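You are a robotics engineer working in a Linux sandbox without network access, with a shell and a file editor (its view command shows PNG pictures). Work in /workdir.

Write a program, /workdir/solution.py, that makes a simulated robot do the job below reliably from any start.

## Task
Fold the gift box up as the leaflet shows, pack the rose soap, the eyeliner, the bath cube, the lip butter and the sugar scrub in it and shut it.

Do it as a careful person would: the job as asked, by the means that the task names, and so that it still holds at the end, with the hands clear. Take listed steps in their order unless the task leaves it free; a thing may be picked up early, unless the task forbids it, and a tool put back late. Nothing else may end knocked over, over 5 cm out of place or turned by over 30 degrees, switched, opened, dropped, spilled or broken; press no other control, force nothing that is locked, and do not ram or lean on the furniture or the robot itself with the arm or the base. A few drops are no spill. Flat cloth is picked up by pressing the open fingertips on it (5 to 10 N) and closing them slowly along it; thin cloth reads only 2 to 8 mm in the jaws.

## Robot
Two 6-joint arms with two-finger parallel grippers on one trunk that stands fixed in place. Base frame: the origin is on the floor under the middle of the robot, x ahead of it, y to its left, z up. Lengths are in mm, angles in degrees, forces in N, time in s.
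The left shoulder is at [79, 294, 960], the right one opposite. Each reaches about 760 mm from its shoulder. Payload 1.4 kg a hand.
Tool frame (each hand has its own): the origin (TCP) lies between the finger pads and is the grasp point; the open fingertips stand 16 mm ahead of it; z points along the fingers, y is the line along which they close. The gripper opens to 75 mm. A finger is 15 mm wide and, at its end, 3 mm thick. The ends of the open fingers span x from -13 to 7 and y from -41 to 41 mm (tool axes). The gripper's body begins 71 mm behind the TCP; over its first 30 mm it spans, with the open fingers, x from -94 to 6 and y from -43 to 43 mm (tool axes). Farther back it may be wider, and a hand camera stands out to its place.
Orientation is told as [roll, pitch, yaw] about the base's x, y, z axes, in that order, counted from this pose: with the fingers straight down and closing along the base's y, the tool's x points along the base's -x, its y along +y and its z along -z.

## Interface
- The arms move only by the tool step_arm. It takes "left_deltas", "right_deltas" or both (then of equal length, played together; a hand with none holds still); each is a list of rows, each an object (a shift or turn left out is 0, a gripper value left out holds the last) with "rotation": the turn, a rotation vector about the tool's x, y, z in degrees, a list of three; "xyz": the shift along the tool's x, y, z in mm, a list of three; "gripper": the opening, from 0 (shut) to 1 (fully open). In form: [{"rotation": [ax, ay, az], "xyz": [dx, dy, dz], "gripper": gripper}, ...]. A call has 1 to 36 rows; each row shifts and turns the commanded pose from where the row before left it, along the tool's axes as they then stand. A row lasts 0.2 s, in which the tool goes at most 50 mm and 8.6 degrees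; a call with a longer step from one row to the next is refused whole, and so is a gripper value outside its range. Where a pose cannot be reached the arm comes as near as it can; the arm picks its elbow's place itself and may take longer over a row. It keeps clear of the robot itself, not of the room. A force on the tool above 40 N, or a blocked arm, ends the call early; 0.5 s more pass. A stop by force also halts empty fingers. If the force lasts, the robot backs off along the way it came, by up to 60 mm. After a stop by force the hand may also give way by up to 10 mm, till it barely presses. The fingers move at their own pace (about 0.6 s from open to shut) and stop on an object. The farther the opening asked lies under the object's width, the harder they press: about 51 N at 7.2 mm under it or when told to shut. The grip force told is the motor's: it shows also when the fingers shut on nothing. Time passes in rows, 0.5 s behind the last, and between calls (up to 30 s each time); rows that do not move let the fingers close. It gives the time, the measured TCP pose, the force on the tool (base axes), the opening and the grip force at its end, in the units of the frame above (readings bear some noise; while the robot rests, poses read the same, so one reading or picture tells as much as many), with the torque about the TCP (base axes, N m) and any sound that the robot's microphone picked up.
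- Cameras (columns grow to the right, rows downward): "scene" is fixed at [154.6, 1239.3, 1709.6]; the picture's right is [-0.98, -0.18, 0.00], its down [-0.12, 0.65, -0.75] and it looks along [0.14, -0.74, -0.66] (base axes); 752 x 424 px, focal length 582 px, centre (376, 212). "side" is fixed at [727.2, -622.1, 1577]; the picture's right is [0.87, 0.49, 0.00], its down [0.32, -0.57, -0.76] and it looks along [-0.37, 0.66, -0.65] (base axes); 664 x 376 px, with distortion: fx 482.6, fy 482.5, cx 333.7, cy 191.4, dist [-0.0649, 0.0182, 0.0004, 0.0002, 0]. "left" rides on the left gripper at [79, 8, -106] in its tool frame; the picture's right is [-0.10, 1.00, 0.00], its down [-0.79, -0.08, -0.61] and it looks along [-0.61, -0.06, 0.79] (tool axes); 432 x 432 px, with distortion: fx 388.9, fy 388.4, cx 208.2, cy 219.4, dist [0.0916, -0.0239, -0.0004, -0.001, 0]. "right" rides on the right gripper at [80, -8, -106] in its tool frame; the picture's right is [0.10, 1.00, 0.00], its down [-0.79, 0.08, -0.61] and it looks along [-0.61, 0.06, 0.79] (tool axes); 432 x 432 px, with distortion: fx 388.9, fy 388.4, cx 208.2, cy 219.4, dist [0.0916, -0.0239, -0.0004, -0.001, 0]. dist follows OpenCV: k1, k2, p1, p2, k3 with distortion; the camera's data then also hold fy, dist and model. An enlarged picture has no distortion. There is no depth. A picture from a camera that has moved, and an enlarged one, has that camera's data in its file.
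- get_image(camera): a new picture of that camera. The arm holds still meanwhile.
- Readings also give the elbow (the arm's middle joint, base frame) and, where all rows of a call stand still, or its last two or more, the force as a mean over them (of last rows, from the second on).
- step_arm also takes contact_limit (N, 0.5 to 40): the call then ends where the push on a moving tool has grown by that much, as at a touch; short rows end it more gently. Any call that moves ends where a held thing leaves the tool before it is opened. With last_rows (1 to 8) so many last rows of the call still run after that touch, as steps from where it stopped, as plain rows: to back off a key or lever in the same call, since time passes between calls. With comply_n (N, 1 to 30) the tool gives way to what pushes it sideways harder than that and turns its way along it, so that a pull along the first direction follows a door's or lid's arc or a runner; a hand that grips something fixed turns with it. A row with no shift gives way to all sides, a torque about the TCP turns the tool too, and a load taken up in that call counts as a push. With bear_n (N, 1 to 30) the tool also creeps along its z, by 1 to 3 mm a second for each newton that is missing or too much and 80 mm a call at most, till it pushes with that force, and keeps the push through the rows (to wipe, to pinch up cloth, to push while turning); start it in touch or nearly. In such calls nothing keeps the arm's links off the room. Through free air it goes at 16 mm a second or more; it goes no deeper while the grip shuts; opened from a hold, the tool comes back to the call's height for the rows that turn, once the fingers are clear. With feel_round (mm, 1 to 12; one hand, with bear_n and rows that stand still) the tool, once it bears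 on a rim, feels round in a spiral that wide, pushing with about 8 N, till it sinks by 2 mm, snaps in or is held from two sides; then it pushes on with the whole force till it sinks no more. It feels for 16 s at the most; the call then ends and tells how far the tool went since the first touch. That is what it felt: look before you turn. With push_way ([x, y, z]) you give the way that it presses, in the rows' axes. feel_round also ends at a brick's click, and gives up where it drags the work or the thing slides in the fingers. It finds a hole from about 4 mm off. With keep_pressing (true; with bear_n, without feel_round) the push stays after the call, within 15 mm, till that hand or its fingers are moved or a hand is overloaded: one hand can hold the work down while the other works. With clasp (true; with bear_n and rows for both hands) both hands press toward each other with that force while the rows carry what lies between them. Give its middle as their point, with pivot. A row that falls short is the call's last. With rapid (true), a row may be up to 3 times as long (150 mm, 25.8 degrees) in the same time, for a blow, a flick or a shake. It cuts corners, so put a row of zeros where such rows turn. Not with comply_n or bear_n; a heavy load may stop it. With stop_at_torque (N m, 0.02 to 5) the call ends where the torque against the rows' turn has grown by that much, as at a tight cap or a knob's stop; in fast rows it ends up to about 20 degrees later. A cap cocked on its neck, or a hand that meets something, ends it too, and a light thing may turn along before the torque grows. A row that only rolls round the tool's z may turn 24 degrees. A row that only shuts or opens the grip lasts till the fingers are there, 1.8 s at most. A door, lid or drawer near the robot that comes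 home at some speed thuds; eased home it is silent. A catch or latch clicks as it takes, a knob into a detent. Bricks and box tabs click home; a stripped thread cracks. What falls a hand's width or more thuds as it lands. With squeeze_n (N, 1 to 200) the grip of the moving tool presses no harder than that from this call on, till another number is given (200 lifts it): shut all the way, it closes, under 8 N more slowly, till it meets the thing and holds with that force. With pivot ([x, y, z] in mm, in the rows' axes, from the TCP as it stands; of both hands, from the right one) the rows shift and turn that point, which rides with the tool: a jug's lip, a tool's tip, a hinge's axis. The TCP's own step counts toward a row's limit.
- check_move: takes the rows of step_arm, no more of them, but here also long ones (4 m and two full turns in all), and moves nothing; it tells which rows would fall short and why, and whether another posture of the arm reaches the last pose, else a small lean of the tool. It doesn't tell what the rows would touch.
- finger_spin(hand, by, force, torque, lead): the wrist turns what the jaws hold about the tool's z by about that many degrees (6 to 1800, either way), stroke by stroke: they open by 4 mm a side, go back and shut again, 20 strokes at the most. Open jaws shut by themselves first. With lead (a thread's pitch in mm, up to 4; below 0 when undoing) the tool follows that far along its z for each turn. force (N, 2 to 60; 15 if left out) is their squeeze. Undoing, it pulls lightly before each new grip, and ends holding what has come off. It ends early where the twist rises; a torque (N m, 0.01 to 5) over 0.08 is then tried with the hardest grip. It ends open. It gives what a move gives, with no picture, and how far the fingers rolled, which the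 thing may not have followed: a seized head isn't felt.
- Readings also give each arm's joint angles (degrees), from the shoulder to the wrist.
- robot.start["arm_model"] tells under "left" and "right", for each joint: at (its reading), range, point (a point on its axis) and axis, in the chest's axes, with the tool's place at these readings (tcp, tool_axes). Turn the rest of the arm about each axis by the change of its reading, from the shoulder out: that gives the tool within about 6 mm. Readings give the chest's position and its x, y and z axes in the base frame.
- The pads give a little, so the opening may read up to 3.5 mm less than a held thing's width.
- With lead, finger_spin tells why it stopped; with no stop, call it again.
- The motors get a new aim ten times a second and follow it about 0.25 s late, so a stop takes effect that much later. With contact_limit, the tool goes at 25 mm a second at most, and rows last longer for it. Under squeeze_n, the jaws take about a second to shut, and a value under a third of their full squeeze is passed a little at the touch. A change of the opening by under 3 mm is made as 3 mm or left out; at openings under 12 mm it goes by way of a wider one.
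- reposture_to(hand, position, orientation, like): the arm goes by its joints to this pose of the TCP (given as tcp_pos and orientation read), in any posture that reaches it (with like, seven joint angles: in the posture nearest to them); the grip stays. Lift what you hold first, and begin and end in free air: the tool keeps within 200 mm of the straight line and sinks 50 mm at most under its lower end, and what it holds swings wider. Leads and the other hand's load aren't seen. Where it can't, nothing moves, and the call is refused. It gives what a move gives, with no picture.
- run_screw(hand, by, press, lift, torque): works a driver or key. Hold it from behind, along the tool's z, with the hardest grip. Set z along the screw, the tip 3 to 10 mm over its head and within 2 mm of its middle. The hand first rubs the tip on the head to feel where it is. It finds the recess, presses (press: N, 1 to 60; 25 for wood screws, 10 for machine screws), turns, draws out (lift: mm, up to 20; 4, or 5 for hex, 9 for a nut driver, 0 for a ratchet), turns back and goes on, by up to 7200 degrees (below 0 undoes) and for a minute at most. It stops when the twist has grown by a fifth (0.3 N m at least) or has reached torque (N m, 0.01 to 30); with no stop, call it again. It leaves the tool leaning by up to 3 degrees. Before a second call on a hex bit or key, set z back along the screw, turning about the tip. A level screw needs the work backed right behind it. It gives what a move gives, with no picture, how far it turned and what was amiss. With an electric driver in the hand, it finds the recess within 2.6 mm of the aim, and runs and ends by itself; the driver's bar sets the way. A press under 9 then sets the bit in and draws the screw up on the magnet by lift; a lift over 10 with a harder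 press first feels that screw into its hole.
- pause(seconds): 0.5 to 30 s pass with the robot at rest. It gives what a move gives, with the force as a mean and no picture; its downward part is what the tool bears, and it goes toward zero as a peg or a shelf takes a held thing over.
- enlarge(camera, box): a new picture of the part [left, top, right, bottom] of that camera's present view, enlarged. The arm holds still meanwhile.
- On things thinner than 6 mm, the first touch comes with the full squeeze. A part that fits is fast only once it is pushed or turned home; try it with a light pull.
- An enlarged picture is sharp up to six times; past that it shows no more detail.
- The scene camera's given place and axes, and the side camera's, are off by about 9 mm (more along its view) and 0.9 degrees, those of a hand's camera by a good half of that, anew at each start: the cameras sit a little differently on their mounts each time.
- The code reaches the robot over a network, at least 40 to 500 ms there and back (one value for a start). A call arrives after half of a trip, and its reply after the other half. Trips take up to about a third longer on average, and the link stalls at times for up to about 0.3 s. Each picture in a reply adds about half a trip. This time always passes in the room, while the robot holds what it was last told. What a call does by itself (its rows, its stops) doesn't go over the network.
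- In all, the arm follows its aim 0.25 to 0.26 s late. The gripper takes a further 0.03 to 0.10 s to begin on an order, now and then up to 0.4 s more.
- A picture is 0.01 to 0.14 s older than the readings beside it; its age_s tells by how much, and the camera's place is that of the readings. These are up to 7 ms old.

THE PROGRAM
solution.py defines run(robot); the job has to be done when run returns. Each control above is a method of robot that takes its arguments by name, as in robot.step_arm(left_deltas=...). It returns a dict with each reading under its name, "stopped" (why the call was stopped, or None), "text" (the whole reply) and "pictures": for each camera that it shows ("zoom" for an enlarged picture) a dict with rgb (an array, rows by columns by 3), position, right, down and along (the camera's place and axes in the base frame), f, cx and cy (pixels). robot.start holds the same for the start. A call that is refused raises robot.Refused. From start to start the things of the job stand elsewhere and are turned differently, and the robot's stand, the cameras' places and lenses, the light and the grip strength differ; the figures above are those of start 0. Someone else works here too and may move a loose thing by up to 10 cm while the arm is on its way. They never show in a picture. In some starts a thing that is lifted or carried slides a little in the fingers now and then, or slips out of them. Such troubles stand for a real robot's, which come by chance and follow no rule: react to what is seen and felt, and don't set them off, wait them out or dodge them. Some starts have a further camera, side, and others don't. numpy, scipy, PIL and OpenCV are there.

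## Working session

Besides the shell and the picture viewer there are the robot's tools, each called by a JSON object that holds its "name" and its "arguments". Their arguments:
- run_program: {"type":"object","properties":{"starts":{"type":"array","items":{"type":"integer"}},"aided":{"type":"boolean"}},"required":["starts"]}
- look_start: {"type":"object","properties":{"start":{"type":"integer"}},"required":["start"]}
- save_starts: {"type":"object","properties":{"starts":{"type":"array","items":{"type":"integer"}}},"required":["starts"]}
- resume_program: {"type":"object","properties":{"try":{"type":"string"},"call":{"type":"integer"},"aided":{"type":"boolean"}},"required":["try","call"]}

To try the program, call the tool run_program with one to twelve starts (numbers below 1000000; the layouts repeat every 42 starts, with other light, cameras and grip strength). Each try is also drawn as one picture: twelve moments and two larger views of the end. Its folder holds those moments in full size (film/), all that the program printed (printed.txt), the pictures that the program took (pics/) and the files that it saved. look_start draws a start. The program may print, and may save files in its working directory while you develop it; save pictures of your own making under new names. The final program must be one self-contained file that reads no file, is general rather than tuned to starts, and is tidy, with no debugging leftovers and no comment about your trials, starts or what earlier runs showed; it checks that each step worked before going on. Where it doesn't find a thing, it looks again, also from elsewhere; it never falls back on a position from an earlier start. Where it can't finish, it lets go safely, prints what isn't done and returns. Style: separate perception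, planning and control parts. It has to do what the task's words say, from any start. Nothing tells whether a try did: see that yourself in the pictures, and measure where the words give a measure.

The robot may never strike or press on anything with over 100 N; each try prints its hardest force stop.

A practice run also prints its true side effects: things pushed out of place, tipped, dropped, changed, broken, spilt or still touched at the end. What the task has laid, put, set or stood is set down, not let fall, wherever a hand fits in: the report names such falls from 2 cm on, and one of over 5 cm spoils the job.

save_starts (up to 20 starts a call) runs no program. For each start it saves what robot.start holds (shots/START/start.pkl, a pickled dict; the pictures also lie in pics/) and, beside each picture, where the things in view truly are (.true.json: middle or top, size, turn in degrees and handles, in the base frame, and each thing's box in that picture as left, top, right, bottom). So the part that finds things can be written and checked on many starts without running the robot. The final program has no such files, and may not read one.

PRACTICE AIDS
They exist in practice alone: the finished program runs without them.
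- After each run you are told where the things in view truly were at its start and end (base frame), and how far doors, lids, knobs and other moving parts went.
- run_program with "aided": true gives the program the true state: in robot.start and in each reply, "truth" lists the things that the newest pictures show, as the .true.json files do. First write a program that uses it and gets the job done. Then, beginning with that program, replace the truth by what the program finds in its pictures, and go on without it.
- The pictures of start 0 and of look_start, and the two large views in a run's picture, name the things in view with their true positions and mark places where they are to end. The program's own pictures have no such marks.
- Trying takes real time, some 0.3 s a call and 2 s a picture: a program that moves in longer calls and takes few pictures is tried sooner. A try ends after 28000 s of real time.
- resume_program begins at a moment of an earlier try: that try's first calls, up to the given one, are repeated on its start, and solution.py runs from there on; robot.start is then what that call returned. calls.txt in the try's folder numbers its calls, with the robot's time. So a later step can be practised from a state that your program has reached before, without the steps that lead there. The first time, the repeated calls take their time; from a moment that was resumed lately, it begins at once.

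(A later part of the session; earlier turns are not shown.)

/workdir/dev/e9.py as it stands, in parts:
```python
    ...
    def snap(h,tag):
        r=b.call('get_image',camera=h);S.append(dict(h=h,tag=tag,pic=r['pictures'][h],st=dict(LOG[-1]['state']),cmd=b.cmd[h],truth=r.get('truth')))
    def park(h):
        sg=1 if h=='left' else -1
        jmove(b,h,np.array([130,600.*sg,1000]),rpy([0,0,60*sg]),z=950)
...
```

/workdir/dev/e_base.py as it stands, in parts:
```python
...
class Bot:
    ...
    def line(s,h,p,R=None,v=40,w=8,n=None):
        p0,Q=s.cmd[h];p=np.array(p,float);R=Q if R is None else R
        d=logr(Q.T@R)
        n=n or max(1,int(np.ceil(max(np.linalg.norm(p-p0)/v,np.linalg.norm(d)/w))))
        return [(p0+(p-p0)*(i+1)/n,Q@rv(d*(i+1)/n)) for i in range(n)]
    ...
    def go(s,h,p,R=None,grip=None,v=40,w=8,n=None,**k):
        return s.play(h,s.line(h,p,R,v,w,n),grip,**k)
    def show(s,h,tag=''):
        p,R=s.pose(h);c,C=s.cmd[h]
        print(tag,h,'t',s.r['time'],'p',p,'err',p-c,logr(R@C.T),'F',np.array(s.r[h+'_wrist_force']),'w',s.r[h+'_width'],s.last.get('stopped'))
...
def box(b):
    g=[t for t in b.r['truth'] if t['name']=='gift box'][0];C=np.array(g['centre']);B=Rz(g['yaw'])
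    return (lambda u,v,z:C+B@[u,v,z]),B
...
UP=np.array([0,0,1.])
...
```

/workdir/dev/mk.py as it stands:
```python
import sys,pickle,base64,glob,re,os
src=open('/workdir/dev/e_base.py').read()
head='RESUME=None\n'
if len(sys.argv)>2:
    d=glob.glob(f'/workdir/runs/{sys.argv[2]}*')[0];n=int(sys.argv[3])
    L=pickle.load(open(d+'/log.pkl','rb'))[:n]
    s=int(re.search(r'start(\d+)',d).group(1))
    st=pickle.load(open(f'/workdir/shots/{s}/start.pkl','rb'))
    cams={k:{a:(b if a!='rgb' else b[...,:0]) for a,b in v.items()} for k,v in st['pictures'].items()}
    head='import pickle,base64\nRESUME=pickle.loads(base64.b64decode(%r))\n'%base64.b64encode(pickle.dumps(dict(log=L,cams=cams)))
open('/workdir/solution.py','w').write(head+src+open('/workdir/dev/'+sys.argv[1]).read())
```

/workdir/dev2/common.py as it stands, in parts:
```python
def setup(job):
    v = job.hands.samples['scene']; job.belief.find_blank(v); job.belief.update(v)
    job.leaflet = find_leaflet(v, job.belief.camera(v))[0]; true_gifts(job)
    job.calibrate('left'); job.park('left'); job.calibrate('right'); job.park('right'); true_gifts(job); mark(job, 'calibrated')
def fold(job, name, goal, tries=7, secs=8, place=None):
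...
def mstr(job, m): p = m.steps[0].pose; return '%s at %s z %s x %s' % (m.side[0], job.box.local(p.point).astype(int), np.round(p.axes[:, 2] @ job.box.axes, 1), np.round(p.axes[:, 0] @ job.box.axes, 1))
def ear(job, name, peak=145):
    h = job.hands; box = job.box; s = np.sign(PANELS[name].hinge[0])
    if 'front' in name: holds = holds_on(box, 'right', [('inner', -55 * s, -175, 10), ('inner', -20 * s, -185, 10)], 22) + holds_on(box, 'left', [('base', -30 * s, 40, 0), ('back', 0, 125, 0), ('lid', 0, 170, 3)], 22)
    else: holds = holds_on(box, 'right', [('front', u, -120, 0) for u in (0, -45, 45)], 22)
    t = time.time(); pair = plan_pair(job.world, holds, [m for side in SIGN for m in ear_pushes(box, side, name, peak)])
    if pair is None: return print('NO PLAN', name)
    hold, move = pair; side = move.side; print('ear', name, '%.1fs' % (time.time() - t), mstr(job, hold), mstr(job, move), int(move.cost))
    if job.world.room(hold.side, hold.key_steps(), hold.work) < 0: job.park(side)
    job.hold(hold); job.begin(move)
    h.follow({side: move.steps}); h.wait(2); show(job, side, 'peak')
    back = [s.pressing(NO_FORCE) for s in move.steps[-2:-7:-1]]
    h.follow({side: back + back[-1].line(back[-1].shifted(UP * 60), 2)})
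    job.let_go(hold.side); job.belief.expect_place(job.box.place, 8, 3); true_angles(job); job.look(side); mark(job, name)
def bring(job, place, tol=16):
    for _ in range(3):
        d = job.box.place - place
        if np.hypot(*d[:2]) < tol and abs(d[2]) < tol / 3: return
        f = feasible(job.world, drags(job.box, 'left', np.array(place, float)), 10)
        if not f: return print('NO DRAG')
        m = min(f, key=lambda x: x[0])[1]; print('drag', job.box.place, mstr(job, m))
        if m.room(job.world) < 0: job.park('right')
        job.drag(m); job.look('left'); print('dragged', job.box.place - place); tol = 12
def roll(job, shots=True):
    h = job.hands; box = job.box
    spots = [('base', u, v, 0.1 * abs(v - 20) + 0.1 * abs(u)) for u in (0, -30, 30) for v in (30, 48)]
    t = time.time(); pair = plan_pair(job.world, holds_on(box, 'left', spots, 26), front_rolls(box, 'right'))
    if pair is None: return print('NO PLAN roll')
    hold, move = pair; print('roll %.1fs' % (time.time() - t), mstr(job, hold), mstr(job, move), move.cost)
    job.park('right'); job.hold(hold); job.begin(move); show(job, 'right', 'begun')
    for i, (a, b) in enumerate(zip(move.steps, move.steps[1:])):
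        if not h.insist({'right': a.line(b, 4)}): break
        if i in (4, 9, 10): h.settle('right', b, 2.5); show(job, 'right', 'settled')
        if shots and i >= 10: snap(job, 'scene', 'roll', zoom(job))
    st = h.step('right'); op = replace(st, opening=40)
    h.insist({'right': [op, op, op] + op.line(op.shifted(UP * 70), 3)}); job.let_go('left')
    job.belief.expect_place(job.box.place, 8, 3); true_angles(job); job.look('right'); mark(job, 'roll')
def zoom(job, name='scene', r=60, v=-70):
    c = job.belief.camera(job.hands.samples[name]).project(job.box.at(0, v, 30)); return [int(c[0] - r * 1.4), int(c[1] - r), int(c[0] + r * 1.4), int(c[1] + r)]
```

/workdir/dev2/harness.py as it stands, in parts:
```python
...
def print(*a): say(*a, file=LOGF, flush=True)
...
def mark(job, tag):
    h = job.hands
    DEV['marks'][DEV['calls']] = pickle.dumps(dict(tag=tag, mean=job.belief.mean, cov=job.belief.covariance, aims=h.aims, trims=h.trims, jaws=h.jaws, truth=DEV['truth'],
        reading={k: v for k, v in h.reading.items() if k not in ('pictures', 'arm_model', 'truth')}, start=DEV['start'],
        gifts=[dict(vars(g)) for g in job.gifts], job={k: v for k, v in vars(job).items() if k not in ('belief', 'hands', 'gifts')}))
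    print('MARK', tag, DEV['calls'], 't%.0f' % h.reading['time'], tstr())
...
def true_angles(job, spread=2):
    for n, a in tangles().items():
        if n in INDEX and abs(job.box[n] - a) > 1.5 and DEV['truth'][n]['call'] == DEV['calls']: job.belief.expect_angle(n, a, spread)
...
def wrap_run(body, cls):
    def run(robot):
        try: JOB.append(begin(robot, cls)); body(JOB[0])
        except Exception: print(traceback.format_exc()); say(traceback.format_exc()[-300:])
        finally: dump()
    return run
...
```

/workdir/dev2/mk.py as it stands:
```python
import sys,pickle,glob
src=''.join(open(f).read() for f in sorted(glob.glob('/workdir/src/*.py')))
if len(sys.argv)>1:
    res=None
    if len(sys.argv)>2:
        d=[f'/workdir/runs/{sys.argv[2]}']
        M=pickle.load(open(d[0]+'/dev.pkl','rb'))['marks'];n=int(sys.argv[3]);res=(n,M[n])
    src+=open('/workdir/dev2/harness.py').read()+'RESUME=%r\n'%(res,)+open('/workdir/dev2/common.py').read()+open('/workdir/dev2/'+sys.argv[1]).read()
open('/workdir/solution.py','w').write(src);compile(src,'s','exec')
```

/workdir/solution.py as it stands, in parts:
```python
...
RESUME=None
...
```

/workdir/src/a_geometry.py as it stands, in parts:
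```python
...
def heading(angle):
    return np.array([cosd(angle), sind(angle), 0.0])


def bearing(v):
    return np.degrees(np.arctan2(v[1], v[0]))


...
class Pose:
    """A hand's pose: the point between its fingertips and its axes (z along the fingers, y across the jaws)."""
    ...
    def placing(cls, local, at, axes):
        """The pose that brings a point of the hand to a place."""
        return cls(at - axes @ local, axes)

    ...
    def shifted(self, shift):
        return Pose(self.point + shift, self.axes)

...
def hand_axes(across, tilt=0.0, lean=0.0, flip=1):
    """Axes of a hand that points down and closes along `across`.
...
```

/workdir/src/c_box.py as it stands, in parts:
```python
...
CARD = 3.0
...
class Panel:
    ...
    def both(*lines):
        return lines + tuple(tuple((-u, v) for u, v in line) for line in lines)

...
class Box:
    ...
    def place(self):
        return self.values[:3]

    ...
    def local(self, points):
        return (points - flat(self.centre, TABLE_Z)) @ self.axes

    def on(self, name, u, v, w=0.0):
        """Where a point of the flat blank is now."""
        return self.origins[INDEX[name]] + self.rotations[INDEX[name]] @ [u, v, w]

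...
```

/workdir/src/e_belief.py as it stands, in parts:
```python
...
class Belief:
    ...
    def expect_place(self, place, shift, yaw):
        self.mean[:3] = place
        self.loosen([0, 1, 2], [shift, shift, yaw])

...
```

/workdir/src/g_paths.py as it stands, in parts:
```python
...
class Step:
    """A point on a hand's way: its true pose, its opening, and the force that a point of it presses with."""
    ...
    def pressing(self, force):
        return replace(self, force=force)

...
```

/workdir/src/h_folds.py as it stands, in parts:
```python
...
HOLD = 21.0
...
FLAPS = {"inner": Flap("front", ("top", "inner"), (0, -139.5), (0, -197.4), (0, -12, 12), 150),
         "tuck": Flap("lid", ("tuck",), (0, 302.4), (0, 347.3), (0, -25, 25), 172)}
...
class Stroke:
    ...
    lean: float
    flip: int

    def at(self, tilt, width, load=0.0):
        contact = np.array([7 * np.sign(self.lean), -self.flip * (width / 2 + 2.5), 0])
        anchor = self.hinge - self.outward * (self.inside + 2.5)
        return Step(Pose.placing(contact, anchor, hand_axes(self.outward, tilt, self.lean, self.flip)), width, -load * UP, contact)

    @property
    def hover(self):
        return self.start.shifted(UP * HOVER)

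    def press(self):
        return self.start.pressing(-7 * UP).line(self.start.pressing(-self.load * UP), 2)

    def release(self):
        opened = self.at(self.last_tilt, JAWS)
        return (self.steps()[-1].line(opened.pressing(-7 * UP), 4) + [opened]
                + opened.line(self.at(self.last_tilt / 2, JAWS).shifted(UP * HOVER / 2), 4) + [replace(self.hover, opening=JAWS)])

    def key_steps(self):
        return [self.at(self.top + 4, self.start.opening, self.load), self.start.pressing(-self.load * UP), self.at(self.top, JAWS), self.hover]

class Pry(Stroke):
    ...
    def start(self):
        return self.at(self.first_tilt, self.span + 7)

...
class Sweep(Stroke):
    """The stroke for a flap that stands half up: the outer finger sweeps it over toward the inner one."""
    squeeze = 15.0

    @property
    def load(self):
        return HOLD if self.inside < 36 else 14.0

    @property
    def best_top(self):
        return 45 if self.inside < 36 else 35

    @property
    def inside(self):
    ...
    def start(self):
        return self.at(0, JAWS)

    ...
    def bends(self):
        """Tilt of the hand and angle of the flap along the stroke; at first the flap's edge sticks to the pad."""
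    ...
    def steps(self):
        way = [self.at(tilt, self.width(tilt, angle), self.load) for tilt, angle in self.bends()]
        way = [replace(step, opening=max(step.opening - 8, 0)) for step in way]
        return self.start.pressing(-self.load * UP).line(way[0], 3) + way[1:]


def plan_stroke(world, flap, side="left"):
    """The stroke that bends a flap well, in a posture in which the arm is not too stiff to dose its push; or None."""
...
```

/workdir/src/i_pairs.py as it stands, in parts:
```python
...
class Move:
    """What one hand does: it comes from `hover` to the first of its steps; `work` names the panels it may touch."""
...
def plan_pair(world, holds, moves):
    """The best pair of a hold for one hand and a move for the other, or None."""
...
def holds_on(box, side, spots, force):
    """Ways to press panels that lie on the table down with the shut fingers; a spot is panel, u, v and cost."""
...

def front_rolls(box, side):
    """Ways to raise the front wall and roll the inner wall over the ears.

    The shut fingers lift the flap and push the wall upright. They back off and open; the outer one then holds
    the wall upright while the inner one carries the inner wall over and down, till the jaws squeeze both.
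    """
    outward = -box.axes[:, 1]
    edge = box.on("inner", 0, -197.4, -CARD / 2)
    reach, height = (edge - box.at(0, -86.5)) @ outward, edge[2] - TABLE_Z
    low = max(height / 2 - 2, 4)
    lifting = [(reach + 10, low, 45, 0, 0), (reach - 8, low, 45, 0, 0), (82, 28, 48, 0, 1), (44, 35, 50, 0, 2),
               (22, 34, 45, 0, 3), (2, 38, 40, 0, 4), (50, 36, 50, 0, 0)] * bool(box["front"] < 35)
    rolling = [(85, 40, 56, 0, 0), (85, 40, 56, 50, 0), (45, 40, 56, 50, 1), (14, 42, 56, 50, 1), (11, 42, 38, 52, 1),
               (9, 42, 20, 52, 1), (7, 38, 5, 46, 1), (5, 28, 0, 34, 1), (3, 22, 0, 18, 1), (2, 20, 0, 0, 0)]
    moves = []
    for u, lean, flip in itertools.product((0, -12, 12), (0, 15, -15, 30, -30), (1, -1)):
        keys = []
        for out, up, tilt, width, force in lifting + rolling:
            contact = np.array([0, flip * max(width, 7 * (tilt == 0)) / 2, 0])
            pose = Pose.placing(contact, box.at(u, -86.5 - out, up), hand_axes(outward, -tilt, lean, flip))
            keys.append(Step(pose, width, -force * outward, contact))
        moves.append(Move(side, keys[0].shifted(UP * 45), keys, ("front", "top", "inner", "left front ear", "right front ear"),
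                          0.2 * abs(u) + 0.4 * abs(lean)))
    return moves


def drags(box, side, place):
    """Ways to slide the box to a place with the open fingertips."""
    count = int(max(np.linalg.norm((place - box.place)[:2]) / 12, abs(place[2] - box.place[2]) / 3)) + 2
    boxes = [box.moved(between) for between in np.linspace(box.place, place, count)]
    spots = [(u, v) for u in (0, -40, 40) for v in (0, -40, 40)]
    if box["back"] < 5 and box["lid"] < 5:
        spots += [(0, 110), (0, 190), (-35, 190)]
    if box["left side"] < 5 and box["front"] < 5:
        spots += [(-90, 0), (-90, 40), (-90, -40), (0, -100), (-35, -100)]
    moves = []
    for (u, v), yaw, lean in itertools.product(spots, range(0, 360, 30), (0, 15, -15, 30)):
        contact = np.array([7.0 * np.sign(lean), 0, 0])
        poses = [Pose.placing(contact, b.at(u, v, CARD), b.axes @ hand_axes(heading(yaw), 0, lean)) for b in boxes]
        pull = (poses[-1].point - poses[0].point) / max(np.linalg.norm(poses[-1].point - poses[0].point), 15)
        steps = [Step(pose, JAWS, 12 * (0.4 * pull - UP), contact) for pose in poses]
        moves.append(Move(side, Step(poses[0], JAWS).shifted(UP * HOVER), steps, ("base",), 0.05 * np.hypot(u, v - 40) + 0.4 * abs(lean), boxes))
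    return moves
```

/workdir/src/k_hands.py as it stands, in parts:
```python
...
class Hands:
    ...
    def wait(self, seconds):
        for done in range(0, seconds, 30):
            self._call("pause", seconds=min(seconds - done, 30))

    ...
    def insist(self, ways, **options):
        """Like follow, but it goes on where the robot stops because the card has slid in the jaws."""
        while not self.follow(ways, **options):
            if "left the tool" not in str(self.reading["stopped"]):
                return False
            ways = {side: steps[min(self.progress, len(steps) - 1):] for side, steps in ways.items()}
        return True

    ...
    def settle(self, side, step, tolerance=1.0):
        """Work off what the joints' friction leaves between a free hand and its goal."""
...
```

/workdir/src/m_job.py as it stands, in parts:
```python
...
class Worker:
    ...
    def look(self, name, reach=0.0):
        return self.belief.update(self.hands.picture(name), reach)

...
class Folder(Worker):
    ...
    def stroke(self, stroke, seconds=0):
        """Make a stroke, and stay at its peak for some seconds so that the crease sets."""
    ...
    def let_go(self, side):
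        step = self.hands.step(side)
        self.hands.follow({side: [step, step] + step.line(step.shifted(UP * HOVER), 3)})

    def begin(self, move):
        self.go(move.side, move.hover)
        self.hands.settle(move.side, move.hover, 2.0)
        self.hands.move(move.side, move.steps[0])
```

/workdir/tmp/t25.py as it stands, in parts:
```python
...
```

```bash
cd /workdir; python3 - <<'E'
s=open('src/h_folds.py').read()
s=s.replace('''        way = [self.at(tilt, self.width(tilt, angle), self.load) for tilt, angle in self.bends()]
        way = [replace(step, opening=max(step.opening - 8, 0)) for step in way]
        return self.start.pressing(-self.load * UP).line(way[0], 3) + way[1:]''','''        way = []
        for tilt, angle in self.bends():
            over = np.clip((angle - 100) / 40, 0, 1)
            step = self.at(tilt, self.width(tilt, angle), self.load + over * (HOLD + 2 - self.load))
            way.append(replace(step, opening=max(step.opening - 8 - 8 * over, 0)))
        return self.start.pressing(-self.load * UP).line(way[0], 3) + way[1:]''')
s=s.replace('''    squeeze = 15.0

    @property
    def load(self):''','''
    @property
    def squeeze(self):
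        return 17.0 if self.flap.peak > 100 else 6.0

    @property
    def load(self):''')
s=s.replace('''        return 45 if self.inside < 36 else 35''','''        return 25 if self.flap.peak < 100 else 45 if self.inside < 36 else 35''')
open('src/h_folds.py','w').write(s)
s=open('src/i_pairs.py').read()
a=s.index('def front_rolls');b=s.index('def drags')
s=s[:a]+'''def front_rolls(box, side):
    """Ways to raise the front wall and roll the inner wall over the ears.

    The shut fingers lift the flap and push the wall upright. They back off and open; the outer one then backs
    the wall while the inner one carries the inner wall over and down, till the jaws squeeze both. It pushes near
    the edge, or else the front wall would be pulled past upright and lever the ears in.
    """
    outward = -box.axes[:, 1]
    _, reach, height = box.local(box.on("inner", 0, -197.4, -CARD / 2))
    low = max(height / 2 - 2, 4)
    lifting = [(reach - 10, low, 45, 0), (reach + 8, low, 45, 0), (-168, 28, 48, 1), (-130, 35, 50, 2),
               (-108, 34, 45, 3), (-89, 38, 40, 4), (-136, 36, 50, 0), (-185, 30, 55, 0)]
    keys = [(np.array([v, up]), tilt, 0, force) for v, up, tilt, force in lifting if box["front"] < 35]
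    for front, top, inner, force in ((35, 0, 15, 0), (48, 3, 19, 0), (66, 6, 23, 1), (80, 12, 30, 2), (86, 22, 38, 2),
                                     (86, 39, 51, 2), (87, 55, 65, 2), (88, 70, 78, 1), (90, 85, 88, 0)):
        bent = box.bent({"front": front, "top": top, "inner": inner})
        tip, wall = (box.local(bent.on(name, 0, v, -CARD / 2))[1:] for name, v in (("inner", -187), ("front", -130)))
        wall[1] = min(wall[1], tip[1])
        tilt, width = bearing(tip - wall), np.linalg.norm(tip - wall)
        if tilt > 55:
            wall, tilt, width = tip - 60 * heading(55)[:2], 55, 60
        keys.append((wall, tilt, width, force))
    moves = []
    for u, lean, flip in itertools.product((0, -12, 12), (0, 15, -15, 30, -30), (1, -1)):
        steps = []
        for wall, tilt, width, force in keys:
            contact = Y * flip * width / 2
            pose = Pose.placing(contact, box.at(u, *wall), hand_axes(outward, -tilt, lean, flip))
            steps.append(Step(pose, width, -force * outward, contact))
        moves.append(Move(side, steps[0].shifted(UP * 45), steps + [replace(steps[-1], opening=0)],
                          ("front", "top", "inner", "left front ear", "right front ear"), 0.2 * abs(u) + 0.4 * abs(lean)))
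    return moves


'''+s[b:]
open('src/i_pairs.py','w').write(s)
s=open('dev2/common.py').read()
a=s.index('def roll');b=s.index('def zoom')
s=s[:a]+'''def seat(job, name):
    flap = replace(FLAPS[name], peak=95); st = plan_stroke(job.world, flap)
    if st is None: return print('NO PLAN seat', name)
    job.go(st.side, st.hover); job.look(st.side); st = plan_stroke(job.world, flap) or st
    print('Seat', name, 'ang %.0f in %.0f top %d lean %d' % (st.angle, st.inside, st.top, st.lean))
    job.stroke(st, 2); job.belief.expect_place(job.box.place, 8, 3); true_angles(job); job.look(st.side); mark(job, 'seat ' + name)
def roll(job, shots=True):
    h = job.hands; box = job.box
    spots = [('base', u, v, 0.1 * abs(v - 20) + 0.1 * abs(u)) for u in (0, -30, 30) for v in (30, 48)]
    t = time.time(); pair = plan_pair(job.world, holds_on(box, 'left', spots, 26), front_rolls(box, 'right'))
    if pair is None: return print('NO PLAN roll')
    hold, move = pair; print('roll %.1fs' % (time.time() - t), mstr(job, hold), mstr(job, move), move.cost)
    job.park('right'); job.hold(hold); job.begin(move); show(job, 'right', 'begun'); n = len(move.steps) - 1
    for i, (a, b) in enumerate(zip(move.steps, move.steps[1:])):
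        if not h.insist({'right': a.line(b, 4)}, squeeze_n=30): break
        if n - i in (6, 5) and np.linalg.norm(h.reading['right_wrist_force']) < 12: h.settle('right', b, 2.5); show(job, 'right', 'settled')
        if shots and n - i in (4, 1): snap(job, 'scene', 'roll', zoom(job))
    h.wait(2); show(job, 'right', 'held')
    st = h.step('right'); op = replace(st, opening=40)
    h.insist({'right': [op, op, op] + op.line(op.shifted(UP * 70), 3)}, squeeze_n=200); job.let_go('left')
    job.belief.expect_place(job.box.place, 8, 3); true_angles(job); job.look('right'); mark(job, 'roll')
'''+s[b:]
s=s.replace("def bring(job, place, tol=16):\n    for _ in range(3):","def bring(job, place, tol=24):\n    for _ in range(1):")
s=s.replace("def ear(job, name, peak=145):","def ear(job, name, peak=150):")
open('dev2/common.py','w').write(s)
E
cat > dev2/x6.py <<'E'
P1 = (408, 110, 8)
def body(job):
    if RESUME is None: setup(job)
    y0 = job.box.place[1]
    fold(job, 'inner', 14, place=P1)
    for name in ('left side', 'right side'): fold(job, name, 82, 7, [5, 5], place=P1)
    for name in ('left back ear', 'right back ear', 'right front ear', 'left front ear'):
        for _ in range(2):
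            if job.box[name] < 65: bring(job, P1); ear(job, name)
    if y0 < 133:
        job.park('right')
        for name in ('left side', 'right side'): seat(job, name)
    roll(job)
run = wrap_run(body, Folder)
E
python3 dev2/mk.py x6.py && time python3 tmp/fake.py 41 && grep -E "^(Sweep|Pry|MARK|NO|Seat|roll|Trace)" tmp/log.txt | cut -c1-100 | tail -12; grep -A40 "^roll" tmp/log.txt | grep -E "insist|settled|held" | cut -c1-90
```

```text
Sweep right side ang 41 in 28 top 45 lean 0 flip 1 K 1.1 to 148
MARK right side 78 t144 411,112,10 
MARK left back ear 92 t171 411,112,10 
MARK right back ear 105 t190 411,112,10 
MARK right front ear 118 t210 411,112,10 
MARK left front ear 131 t229 411,112,10 
Seat left side ang 88 in 52 top 25 lean 0
MARK seat left side 141 t248 411,112,10 
Seat right side ang 88 in 52 top 25 lean 0
MARK seat right side 150 t262 411,112,10 
roll 0.6s l at [-34  42   4] z [-0.2 -0.2 -1. ] x [-0.6 -0.8  0.3] r at [   0 -203    9] z [-0.   0.
MARK roll 183 t309 411,112,10 
  insist #161 t281 r [  -0.1 -185.2    9.4] tilt-45.0 F [0 0 0] w0.0/0 g0 | 411,112,10 
  insist #162 t282 r [  -0.6 -165.7   29.8] tilt-48.7 F [0 0 0] w0.0/0 g0 | 411,112,10 
  insist #163 t284 r [  -1.2 -125.9   38.5] tilt-51.2 F [0 0 0] w0.0/0 g0 | 411,112,10 
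  insist #164 t285 r [  -1.8 -101.1   39.4] tilt-47.0 F [0 0 0] w0.0/0 g0 | 411,112,10 
  insist #165 t287 r [ -2.3 -78.6  45.5] tilt-42.9 F [0 0 0] w0.0/0 g0 | 411,112,10 
  insist #166 t288 r [  -0.1 -136.    36. ] tilt-50.0 F [0 0 0] w0.0/0 g0 | 411,112,10 
  insist #167 t290 r [  -0.1 -185.    30. ] tilt-55.0 F [0 0 0] w0.0/0 g0 | 411,112,10 
  insist #168 t291 r [  -0.1 -180.    41.4] tilt-55.0 F [0 0 0] w60.0/60 g0 | 411,112,10 
  insist #169 t293 r [  -0.1 -158.8   59.3] tilt-55.0 F [0 0 0] w60.0/60 g0 | 411,112,10 
  insist #170 t294 r [  -0.8 -123.4   74.4] tilt-55.7 F [0 0 0] w60.0/60 g0 | 411,112,10 
  insist #171 t296 r [ -1.6 -88.7  75. ] tilt56.2 F [0 0 0] w60.0/60 g0 | 411,112,10 
  insist #172 t297 r [ -1.5 -68.6  68.8] tilt49.5 F [0 0 0] w53.7/54 g0 | 411,112,10 
  settled #173 t298 r [  0.5 -74.5  64.3] tilt-48.0 F [0 0 0] w53.7/54 g0 | 411,112,10 
  insist #174 t300 r [  0.9 -68.2  55. ] tilt-23.7 F [0 0 0] w49.2/49 g0 | 411,112,10 
  settled #174 t300 r [  0.9 -68.2  55. ] tilt-23.7 F [0 0 0] w49.2/49 g0 | 411,112,10 
  insist #175 t301 r [  1.5 -67.5  41.5] tilt-0.6 F [0 0 0] w43.3/43 g0 | 411,112,10 
  insist #177 t303 r [  1.8 -77.4  23.7] tilt0.5 F [0 0 0] w31.5/31 g0 | 411,112,10 
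  insist #178 t304 r [  1.9 -89.1  14.2] tilt1.6 F [0 0 0] w14.7/15 g0 | 411,112,10 
  insist #179 t306 r [  1.9 -89.1  14.2] tilt1.6 F [0 0 0] w0.0/0 g0 | 411,112,10 
  held #181 t306 r [  1.9 -89.1  14.2] tilt1.6 F [0 0 0] w0.0/0 g0 | 411,112,10 
  insist #182 t308 r [  3.9 -97.5  83.6] tilt3.2 F [0 0 0] w40.0/40 g0 | 411,112,10 
real	0m10.018s
user	0m10.260s
sys	0m0.329s
```

{"name": "run_program", "arguments": {"starts": [41,4,18], "aided": true}}

```text
start 41: the program ran to its end; ended at 487 s after 252 calls; force stops 0; side effects: none; picture: runs/036_start41/film.png
truly, at the start (base frame, mm): gift box middle [411.0, 112.0, 741.0], turned 10.0 degrees; rose soap middle [337.0, -253.0, 750.0], turned -133.0 degrees; gift box inside top [410.0, 114.0, 743.0], turned 10.0 degrees; eyeliner middle [428.0, -165.0, 749.0], turned 24.0 degrees; bath cube middle [513.0, -164.0, 750.0], turned 62.0 degrees; lip butter middle [505.0, -251.0, 749.0], turned 114.0 degrees; sugar scrub middle [630.0, -242.0, 750.0], turned 136.0 degrees; gift box left front ear middle [323.0, -17.0, 741.0], turned to -0.0 degrees (shut 90.0, open 0.0); gift box left side middle [304.0, 94.0, 741.0], turned to -0.0 degrees (shut 90.0, open 0.0); gift box front wall middle [430.0, 1.0, 741.0], turned to -0.0 degrees (shut 90.0, open 0.0); gift box wall top middle [435.0, -29.0, 741.0], turned to -0.0 degrees (shut 90.0, open 0.0); gift box left back ear middle [285.0, 205.0, 741.0], turned to 0.0 degrees (shut 90.0, open 0.0); gift box inner wall middle [440.0, -58.0, 741.0], turned to -0.0 degrees (shut 90.0, open 0.0); gift box back wall middle [392.0, 224.0, 741.0], turned to -0.0 degrees (shut 90.0, open 0.0); gift box right front ear middle [536.0, 19.0,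 741.0], turned to -0.0 degrees (shut 90.0, open 0.0); gift box right side middle [517.0, 130.0, 741.0], turned to -0.0 degrees (shut 90.0, open 0.0)
truly, at the end (base frame, mm): gift box middle [415.0, 124.0, 742.0], turned 4.0 degrees; gift box inside top [414.0, 126.0, 743.0], turned 4.0 degrees; eyeliner middle [428.0, -165.0, 749.0], turned 24.0 degrees; bath cube middle [513.0, -164.0, 750.0], turned 62.0 degrees; lip butter middle [505.0, -251.0, 749.0], turned 114.0 degrees; sugar scrub middle [630.0, -242.0, 750.0], turned 136.0 degrees; gift box inner wall middle [422.0, 26.0, 803.0], turned to 69.5 degrees (shut 90.0, open 0.0); gift box wall top middle [424.0, 5.0, 787.0], turned to 27.4 degrees (shut 90.0, open 0.0); gift box right back ear middle [463.0, 215.0, 771.0], turned to 83.2 degrees (shut 90.0, open 0.0); gift box front wall middle [423.0, 21.0, 762.0], turned to 51.7 degrees (shut 90.0, open 0.0); gift box left front ear middle [366.0, 34.0, 771.0], turned to 83.2 degrees (shut 90.0, open 0.0); gift box right side middle [498.0, 131.0, 768.0], turned to 84.9 degrees (shut 90.0, open 0.0); gift box right front ear middle [476.0, 42.0, 771.0], turned to 83.4 degrees (shut 90.0, open 0.0); gift box left back ear middle [353.0, 206.0, 771.0], turned to 84.4 degrees (shut 90.0, open 0.0); gift box back wall middle [406.0, 237.0, 742.0], turned to 0.0 degrees (shut 90.0, open 0.0); gift box left side middle [330.0, 118.0, 768.0], turned to 83.6 degrees (shut 90.0, open 0.0)
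truly, parts that move: gift box left front ear turns from 90 (shut) to 0 (open) degrees: -0 at the start, -8 to 159.3 on the way, 83.2 at the end; gift box left side turns from 90 (shut) to 0 (open) degrees: -0 at the start, -0 to 140.1 on the way, 83.6 at the end; gift box front wall turns from 90 (shut) to 0 (open) degrees: -0 at the start, -2.5 to 91.5 on the way, 51.7 at the end; gift box wall top turns from 90 (shut) to 0 (open) degrees: -0 at the start, -3.9 to 58.3 on the way, 27.4 at the end; gift box left back ear turns from 90 (shut) to 0 (open) degrees: 0 at the start, -8.2 to 150.9 on the way, 84.4 at the end; gift box inner wall turns from 90 (shut) to 0 (open) degrees: -0 at the start, -0 to 121.1 on the way, 69.5 at the end; gift box back wall turns from 90 (shut) to 0 (open) degrees: -0 at the start, -3.9 to 0.3 on the way, 0 at the end; gift box right front ear turns from 90 (shut) to 0 (open) degrees: -0 at the start, -19.3 to 149 on the way, 83.4 at the end

start 4: the program ran to its end; ended at 532 s after 257 calls; force stops 0; side effects: none; picture: runs/036_start4/film.png
truly, at the start (base frame, mm): gift box middle [408.0, 129.0, 741.0], turned 10.0 degrees; rose soap middle [372.0, -152.0, 750.0], turned -37.0 degrees; gift box inside top [408.0, 131.0, 743.0], turned 10.0 degrees; eyeliner middle [457.0, -295.0, 749.0], turned -119.0 degrees; bath cube middle [518.0, -200.0, 750.0], turned 8.0 degrees; lip butter middle [617.0, -216.0, 749.0], turned -14.0 degrees; sugar scrub middle [325.0, -222.0, 750.0], turned 90.0 degrees; gift box left side middle [301.0, 111.0, 741.0], turned to -0.0 degrees (shut 90.0, open 0.0); gift box left front ear middle [321.0, 0.0, 741.0], turned to -0.0 degrees (shut 90.0, open 0.0);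 gift box front wall middle [428.0, 18.0, 741.0], turned to -0.0 degrees (shut 90.0, open 0.0); gift box left back ear middle [282.0, 221.0, 741.0], turned to 0.0 degrees (shut 90.0, open 0.0); gift box wall top middle [433.0, -12.0, 741.0], turned to -0.0 degrees (shut 90.0, open 0.0); gift box back wall middle [388.0, 241.0, 741.0], turned to -0.0 degrees (shut 90.0, open 0.0); gift box inner wall middle [438.0, -41.0, 741.0], turned to -0.0 degrees (shut 90.0, open 0.0); gift box right side middle [514.0, 148.0, 741.0], turned to -0.0 degrees (shut 90.0, open 0.0); gift box right front ear middle [534.0, 37.0, 741.0], turned to -0.0 degrees (shut 90.0, open 0.0)
truly, at the end (base frame, mm): gift box middle [418.0, 120.0, 742.0], turned 4.0 degrees; rose soap middle [372.0, -152.0, 750.0], turned -37.0 degrees; gift box inside top [418.0, 122.0, 743.0], turned 4.0 degrees; eyeliner middle [457.0, -295.0, 749.0], turned -119.0 degrees; bath cube middle [518.0, -200.0, 750.0], turned 8.0 degrees; lip butter middle [617.0, -216.0, 749.0], turned -14.0 degrees; sugar scrub middle [325.0, -222.0, 750.0], turned 90.0 degrees; gift box inner wall middle [425.0, 24.0, 802.0], turned to 70.1 degrees (shut 90.0, open 0.0); gift box wall top middle [426.0, 1.0, 787.0], turned to 31.2 degrees (shut 90.0, open 0.0); gift box left front ear middle [369.0, 32.0, 771.0], turned to 88.2 degrees (shut 90.0, open 0.0); gift box front wall middle [425.0, 17.0, 763.0], turned to 52.0 degrees (shut 90.0, open 0.0); gift box right back ear middle [467.0, 210.0, 771.0], turned to 84.5 degrees (shut 90.0, open 0.0); gift box right front ear middle [479.0, 40.0, 771.0], turned to 88.3 degrees (shut 90.0, open 0.0); gift box right side middle [502.0, 126.0, 768.0], turned to 84.8 degrees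 (shut 90.0, open 0.0); gift box left side middle [334.0, 114.0, 768.0], turned to 83.1 degrees (shut 90.0, open 0.0); gift box left back ear middle [357.0, 202.0, 771.0], turned to 85.3 degrees (shut 90.0, open 0.0)
truly, parts that move: gift box left side turns from 90 (shut) to 0 (open) degrees: -0 at the start, -0 to 139.4 on the way, 83.1 at the end; gift box left front ear turns from 90 (shut) to 0 (open) degrees: -0 at the start, -6.7 to 161.6 on the way, 88.2 at the end; gift box front wall turns from 90 (shut) to 0 (open) degrees: -0 at the start, -2.6 to 90.9 on the way, 52 at the end; gift box left back ear turns from 90 (shut) to 0 (open) degrees: 0 at the start, -6.8 to 152.1 on the way, 85.3 at the end; gift box wall top turns from 90 (shut) to 0 (open) degrees: -0 at the start, -4 to 58.7 on the way, 31.2 at the end; gift box back wall turns from 90 (shut) to 0 (open) degrees: -0 at the start, -4.5 to 0.7 on the way, 0 at the end; gift box inner wall turns from 90 (shut) to 0 (open) degrees: -0 at the start, -0 to 121.4 on the way, 70.1 at the end; gift box right side turns from 90 (shut) to 0 (open) degrees: -0 at the start, -0 to 144.7 on the way, 84.8 at the end

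start 18: the program ran to its end; ended at 499 s after 275 calls; force stops 0; side effects: none; picture: runs/036_start18/film.png
truly, at the start (base frame, mm): gift box middle [385.0, 137.0, 741.0], turned 7.0 degrees; rose soap middle [220.0, -183.0, 750.0], turned 49.0 degrees; gift box inside top [385.0, 138.0, 743.0], turned 7.0 degrees; eyeliner middle [393.0, -234.0, 749.0], turned 74.0 degrees; bath cube middle [443.0, -151.0, 750.0], turned 73.0 degrees; lip butter middle [270.0, -301.0, 749.0], turned -22.0 degrees; sugar scrub middle [377.0, -125.0, 750.0], turned -86.0 degrees; gift box left front ear middle [292.0, 11.0, 741.0], turned to -0.0 degrees (shut 90.0, open 0.0); gift box left side middle [278.0, 123.0, 741.0], turned to -0.0 degrees (shut 90.0, open 0.0); gift box front wall middle [399.0, 24.0, 741.0], turned to -0.0 degrees (shut 90.0, open 0.0); gift box wall top middle [403.0, -5.0, 741.0], turned to -0.0 degrees (shut 90.0, open 0.0); gift box inner wall middle [407.0, -35.0, 741.0], turned to -0.0 degrees (shut 90.0, open 0.0); gift box left back ear middle [264.0, 235.0, 741.0], turned to 0.0 degrees (shut 90.0, open 0.0); gift box right front ear middle [506.0, 39.0, 741.0], turned to -0.0 degrees (shut 90.0, open 0.0); gift box back wall middle [371.0, 249.0, 741.0], turned to -0.0 degrees (shut 90.0, open 0.0); gift box right side middle [492.0, 150.0, 741.0], turned to -0.0 degrees (shut 90.0, open 0.0)
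truly, at the end (base frame, mm): gift box middle [395.0, 114.0, 742.0], turned 7.0 degrees; rose soap middle [220.0, -183.0, 750.0], turned 49.0 degrees; gift box inside top [395.0, 116.0, 743.0], turned 7.0 degrees; eyeliner middle [393.0, -234.0, 749.0], turned 74.0 degrees; bath cube middle [443.0, -151.0, 750.0], turned 73.0 degrees; lip butter middle [270.0, -301.0, 749.0], turned -22.0 degrees; sugar scrub middle [279.0, -115.0, 750.0], turned -89.0 degrees; gift box inner wall middle [406.0, 16.0, 803.0], turned to 68.1 degrees (shut 90.0, open 0.0); gift box wall top middle [409.0, -5.0, 787.0], turned to 29.2 degrees (shut 90.0, open 0.0); gift box left back ear middle [330.0, 193.0, 771.0], turned to 85.3 degrees (shut 90.0, open 0.0); gift box front wall middle [407.0, 11.0, 762.0], turned to 51.6 degrees (shut 90.0, open 0.0); gift box right front ear middle [458.0, 35.0, 769.0], turned to 85.5 degrees (shut 90.0, open 0.0); gift box left side middle [311.0, 104.0, 768.0], turned to 83.1 degrees (shut 90.0, open 0.0); gift box left front ear middle [350.0, 24.0, 771.0], turned to 88.0 degrees (shut 90.0, open 0.0); gift box right back ear middle [438.0, 206.0, 769.0], turned to 83.3 degrees (shut 90.0, open 0.0); gift box back wall middle [382.0, 226.0, 741.0], turned to -0.0 degrees (shut 90.0, open 0.0)
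truly, parts that move: gift box left front ear turns from 90 (shut) to 0 (open) degrees: -0 at the start, -8.3 to 161.8 on the way, 88 at the end; gift box left side turns from 90 (shut) to 0 (open) degrees: -0 at the start, -0 to 139.8 on the way, 83.1 at the end; gift box front wall turns from 90 (shut) to 0 (open) degrees: -0 at the start, -0.4 to 91.3 on the way, 51.6 at the end; gift box wall top turns from 90 (shut) to 0 (open) degrees: -0 at the start, -0 to 58.9 on the way, 29.2 at the end; gift box inner wall turns from 90 (shut) to 0 (open) degrees: -0 at the start, -0 to 120.5 on the way, 68.1 at the end; gift box left back ear turns from 90 (shut) to 0 (open) degrees: 0 at the start, -8.4 to 152.5 on the way, 85.3 at the end; gift box right front ear turns from 90 (shut) to 0 (open) degrees: -0 at the start, -27.4 to 150.4 on the way, 85.5 at the end; gift box back wall turns from 90 (shut) to 0 (open) degrees: -0 at the start, -0.2 to 0.1 on the way, -0 at the end
```

```bash
cd /workdir; cat > tmp/rl.sh <<'E'
#!/bin/bash
# tmp/rl.sh run pattern n
grep -A60 "^$2" /workdir/runs/$1/log.txt | grep -v -E "look #|move #|touch #" | sed -E 's/ \| [0-9]*,[0-9]*,[-0-9]*/|/; s/ +/ /g; s/[lr]be=[0-9]* ?//g; s/insist //; s/ t[0-9]+ / /' | tail -${3:-16} | cut -c1-140
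E
chmod +x tmp/rl.sh; for s in 41 4 18; do python3 tmp/t25.py "left side,right side" 036_start$s | sed -E 's/ t[0-9]+//g' | cut -c1-600; tmp/rl.sh 036_start$s roll 17; done
```

```text
036_start41 left side #1 -0.0 | #39 9.5 | #47 52.8 | #48 22.6 | #54 66.8 | #55 31.6 | #62 128.4 | #63 64.8 | #72 137.7 | #74 80.6 | #81 139.6 | #82 140.1 | #83 83.2 | #99 82.8 | #131 109.4 | #132 110.6 | #133 83.8 | #134 83.2 | #145 77.8 | #189 88.9 | #190 80.0 | #194 77.9 | #201 92.0 | #203 83.6 | #233 81.9
036_start41 right side #3 -0.0 | #91 11.4 | #99 64.4 | #100 30.6 | #108 102.7 | #109 51.2 | #116 141.9 | #117 145.0 | #118 84.4 | #160 77.2 | #177 76.8 | #178 76.0 | #179 74.5 | #213 92.0 | #215 84.9 | #230 84.2 | #231 83.1 | #236 82.3 | #242 81.9 | #245 83.0 | #246 84.2 | #247 85.5 | #249 87.6 | #250 84.9
 #233 r [ -12.5 -184.9 29.7] tilt-55.1 F [-1 0 1] w0.0/0 g39| fro=42 inn=19 lfe=83 ls=82 rs=83 top=2
 #234 r [ -12.6 -179.3 40.4] tilt-55.2 F [ 0 1 -1] w59.8/60 g0| fro=42 inn=19 lfe=83 ls=82 rs=83 top=2
 #235 r [ -12.8 -159.1 56.8] tilt-54.9 F [ 0 0 -2] w59.8/60 g0| fro=48 inn=19 lfe=83 rfe=83 rs=83 top=2
 #236 r [ -14.2 -125.4 71.5] tilt-55.3 F [-1 -2 1] w59.8/60 g0| fro=69 inn=21 lfe=85 rfe=86 rs=82 top=3
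 #237 r [-14.6 -89.5 75.4] tilt55.8 F [-2 -2 1] w59.8/60 g0| fro=87 inn=25 lfe=89 rfe=89 rs=82 top=5
 #238 r [-14.4 -71.5 67.4] tilt49.2 F [-1 -4 1] w53.5/54 g0| fro=91 inn=38 lfe=97 rfe=98 rs=82 top=12
 settled #241 r [-10.5 -74. 66.1] tilt-48.7 F [ 0 -2 2] w53.8/54 g1| fro=91 inn=40 lfe=97 rfe=98 rs=82 top=12
 #242 r [-11.9 -70.7 55.6] tilt-23.4 F [-5 -3 4] w49.0/49 g0| fro=92 inn=60 lfe=98 rfe=99 rs=82 top=23
 settled #242 r [-11.9 -70.7 55.6] tilt-23.4 F [-5 -3 4] w49.0/49 g0| fro=92 inn=60 lfe=98 rfe=99 rs=82 top=23
 #243 r [ -9.4 -71. 47.9] tilt0.3 F [-4 -3 6] w42.8/43 g0| fro=91 inn=98 lfe=92 rfe=92 rs=82 top=18
 #245 r [ -8.2 -72.5 41.7] tilt-0.1 F [-3 -1 19] w33.5/31 g18| fro=90 inn=108 lfe=91 rfe=91 rs=83 top=19
 #246 r [ -9.1 -75.8 37.1] tilt-0.8 F [-5 -1 28] w27.5/15 g27| fro=90 inn=114 lfe=90 rfe=90 rs=84 top=24
 #247 r [ -8. -78.7 33.3] tilt-0.4 F [-6 -1 25] w22.8/0 g26| fro=90 inn=117 lfe=90 rfe=90 rs=86 top=33
 held #249 r [ -7.6 -85.2 26.8] tilt1.2 F [-4 -1 15] w8.5/0 g28| fro=90 inn=121 lfe=90 rfe=90 rs=88 top=58
 #250 r [ -3. -98.8 91.5] tilt3.9 F [-1 -1 -1] w40.5/40 g0| fro=52 inn=70 lfe=83 rfe=83 rs=85 top=27
 let_go #251 l [28.6 42.7 76.3] tilt-0.7 F [ 1 1 -2] w0.0/0 g32| fro=52 inn=70 lfe=83 rfe=83 rs=85 top=27
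MARK roll 252 415,124,4 fro=52 inn=70 lfe=83 rfe=83 rs=85 top=27
036_start4 left side #1 -0.0 | #44 37.9 | #45 12.8 | #53 51.0 | #54 21.8 | #61 59.7 | #62 28.0 | #70 66.1 | #71 31.6 | #78 126.1 | #79 62.8 | #87 136.1 | #89 79.6 | #98 138.7 | #99 139.4 | #100 82.7 | #114 82.3 | #143 110.1 | #144 112.2 | #145 83.3 | #146 82.7 | #157 77.1 | #195 89.8 | #200 80.1 | #207 92.0 | #209 83.1
036_start4 right side #5 -0.0 | #107 10.7 | #114 63.9 | #115 30.1 | #122 102.0 | #123 52.7 | #129 141.9 | #130 144.7 | #131 84.3 | #169 75.8 | #181 72.1 | #215 92.0 | #217 84.8 | #247 84.4 | #249 85.1 | #251 86.4 | #252 87.6 | #255 84.8
 #237 r [ -13.6 -181. 38.2] tilt-55.1 F [ 1 0 -1] w60.5/60 g0| fro=40 inn=19 lfe=91 ls=83 rs=85 top=2
 #238 r [ -14.1 -160.2 55.6] tilt-54.8 F [ 1 -1 -1] w60.5/60 g0| fro=47 inn=19 lfe=91 rfe=89 rs=85 top=2
 #239 r [ -14.5 -125.5 71. ] tilt-55.3 F [ 0 -1 -1] w60.5/60 g0| fro=68 inn=21 lfe=91 rfe=89 rs=85 top=4
 #240 r [-15.7 -89.9 73.1] tilt55.8 F [-1 -2 1] w60.5/60 g0| fro=86 inn=25 lfe=91 rfe=89 rs=85 top=5
 #241 r [-15.3 -72.8 66.1] tilt49.3 F [-2 -4 1] w53.4/54 g0| fro=91 inn=38 lfe=94 rfe=96 rs=85 top=13
 settled #244 r [-12.7 -73.1 65.3] tilt-48.4 F [-2 -1 2] w53.6/54 g1| fro=91 inn=40 lfe=95 rfe=97 rs=85 top=13
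 #245 r [-11.7 -68.4 57.5] tilt-23.7 F [1 0 3] w49.6/49 g0| fro=91 inn=51 lfe=95 rfe=97 rs=84 top=33
 settled #246 r [-11.6 -69.2 53.6] tilt-23.4 F [-3 -2 4] w49.6/49 g1| fro=91 inn=52 lfe=95 rfe=97 rs=84 top=35
 #247 r [ -9.1 -68.8 43.2] tilt-0.2 F [-4 -4 4] w44.7/43 g0| fro=91 inn=79 lfe=94 rfe=95 rs=84 top=38
 STOP 249 stopped in row 4 (right hand): the held thing left the tool; the commanded pose is now the []
 #249 r [ -8.9 -70.5 31.5] tilt-0.4 F [-1 -1 2] w31.6/32 g4| fro=90 inn=106 lfe=91 rfe=91 rs=85 top=35
 #251 r [ -8.2 -76.3 25.4] tilt-0.8 F [-4 -4 14] w19.7/15 g19| fro=90 inn=116 lfe=90 rfe=90 rs=86 top=45
 #252 r [ -8.5 -81.1 21.7] tilt0.2 F [ 1 0 10] w8.3/0 g33| fro=90 inn=121 lfe=90 rfe=90 rs=88 top=58
 held #254 r [ -8.5 -81.1 21.7] tilt0.2 F [1 1 9] w8.3/0 g33| fro=90 inn=121 lfe=90 rfe=90 rs=88 top=59
 #255 r [ -7.7 -82.3 89.4] tilt0.4 F [-1 0 -1] w40.5/40 g0| fro=52 inn=70 lfe=88 rfe=88 rs=85 top=31
 let_go #256 l [ 43.1 32.9 105.4] tilt3.6 F [ 3 0 -1] w0.0/0 g41| fro=52 inn=70 lfe=88 ls=83 rfe=88 rs=85 top=31
MARK roll 257 418,120,4 fro=52 inn=70 lfe=88 ls=83 rfe=88 rs=85 top=31
036_start18 left side #1 -0.0 | #48 37.9 | #49 14.0 | #59 52.6 | #60 22.4 | #70 62.0 | #71 28.8 | #79 68.8 | #80 33.3 | #88 125.8 | #89 61.8 | #97 134.9 | #99 78.3 | #106 139.8 | #108 82.6 | #127 82.1 | #177 76.7 | #216 91.4 | #221 80.4 | #228 92.0 | #230 83.1 | #263 82.7 | #268 83.7 | #269 85.1 | #270 86.7 | #272 87.7 | #273 83.1
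036_start18 right side #1 -0.0 | #116 6.3 | #127 58.0 | #128 25.7 | #135 83.9 | #136 41.0 | #153 137.6 | #155 79.8 | #162 144.8 | #163 147.9 | #164 87.2 | #190 79.2 | #191 78.8 | #205 78.0 | #206 77.6 | #237 92.0 | #239 87.7 | #257 85.3
 #257 r [ 11.7 -188.7 28. ] tilt-54.8 F [-3 0 -1] w0.0/0 g34| fro=40 inn=20 ls=83 rfe=84 rs=85 top=3
 #258 r [ 11.1 -183.9 37. ] tilt-55.3 F [ 4 0 -2] w60.5/60 g0| fro=40 inn=20 ls=83 rfe=84 rs=85 top=3
 #259 r [ 10.2 -161.3 51.4] tilt-55.1 F [2 0 0] w60.5/60 g0| fro=46 inn=20 lfe=91 ls=83 rfe=84 top=3
 #260 r [ 9.9 -126.4 66.6] tilt-55.4 F [ 1 -2 -1] w60.1/60 g0| fro=68 inn=22 lfe=91 ls=83 rfe=86 top=5
 #261 r [ 9.4 -93.1 69.6] tilt56.0 F [-2 -1 1] w60.1/60 g0| fro=85 inn=25 lfe=91 ls=83 rfe=89 top=6
 #262 r [ 10.3 -74.9 65. ] tilt-49.3 F [-2 -4 0] w54.0/54 g0| fro=91 inn=38 lfe=92 ls=83 rfe=92 top=13
 settled #262 r [ 10.3 -74.9 65. ] tilt-49.3 F [-2 -4 0] w54.0/54 g0| fro=91 inn=38 lfe=92 ls=83 rfe=92 top=13
 #263 r [ 10.3 -67.6 55.6] tilt-25.2 F [-3 -5 2] w49.0/49 g0| fro=91 inn=47 lfe=99 ls=83 rfe=101 top=33
 settled #265 r [ 11.8 -69.6 55.2] tilt-23.4 F [-4 -3 3] w49.3/49 g0| fro=91 inn=47 lfe=96 ls=83 rfe=98 top=35
 #266 r [ 18.5 -70. 45. ] tilt-0.1 F [-4 -4 2] w43.2/43 g0| fro=91 inn=76 lfe=94 ls=83 rfe=94 top=38
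 #268 r [ 14.5 -73.5 37.4] tilt-0.1 F [ 2 2 15] w32.0/31 g3| fro=91 inn=100 lfe=92 ls=84 rfe=92 top=32
 #269 r [ 11.1 -78.1 32.4] tilt-1.0 F [-1 -1 22] w23.8/15 g24| fro=89 inn=111 lfe=90 ls=85 rfe=90 top=36
 #270 r [ 12.2 -83. 28.6] tilt-0.3 F [ 2 3 16] w15.8/0 g22| fro=90 inn=118 lfe=90 ls=87 rfe=90 top=47
 held #272 r [ 11.6 -85.7 26.5] tilt0.3 F [ 1 1 14] w8.3/0 g27| fro=90 inn=120 lfe=90 ls=88 rfe=90 top=59
 #273 r [ 17.1 -98.9 93.9] tilt2.8 F [-4 -4 0] w40.3/40 g0| fro=52 inn=68 lfe=88 ls=83 rfe=86 top=29
 let_go #274 l [-16.9 49.5 72.5] tilt0.3 F [-1 0 -1] w0.0/0 g39| fro=52 inn=68 lfe=88 ls=83 rfe=86 top=29
MARK roll 275 395,114,7 fro=52 inn=68 lfe=88 ls=83 rfe=86 top=29
```

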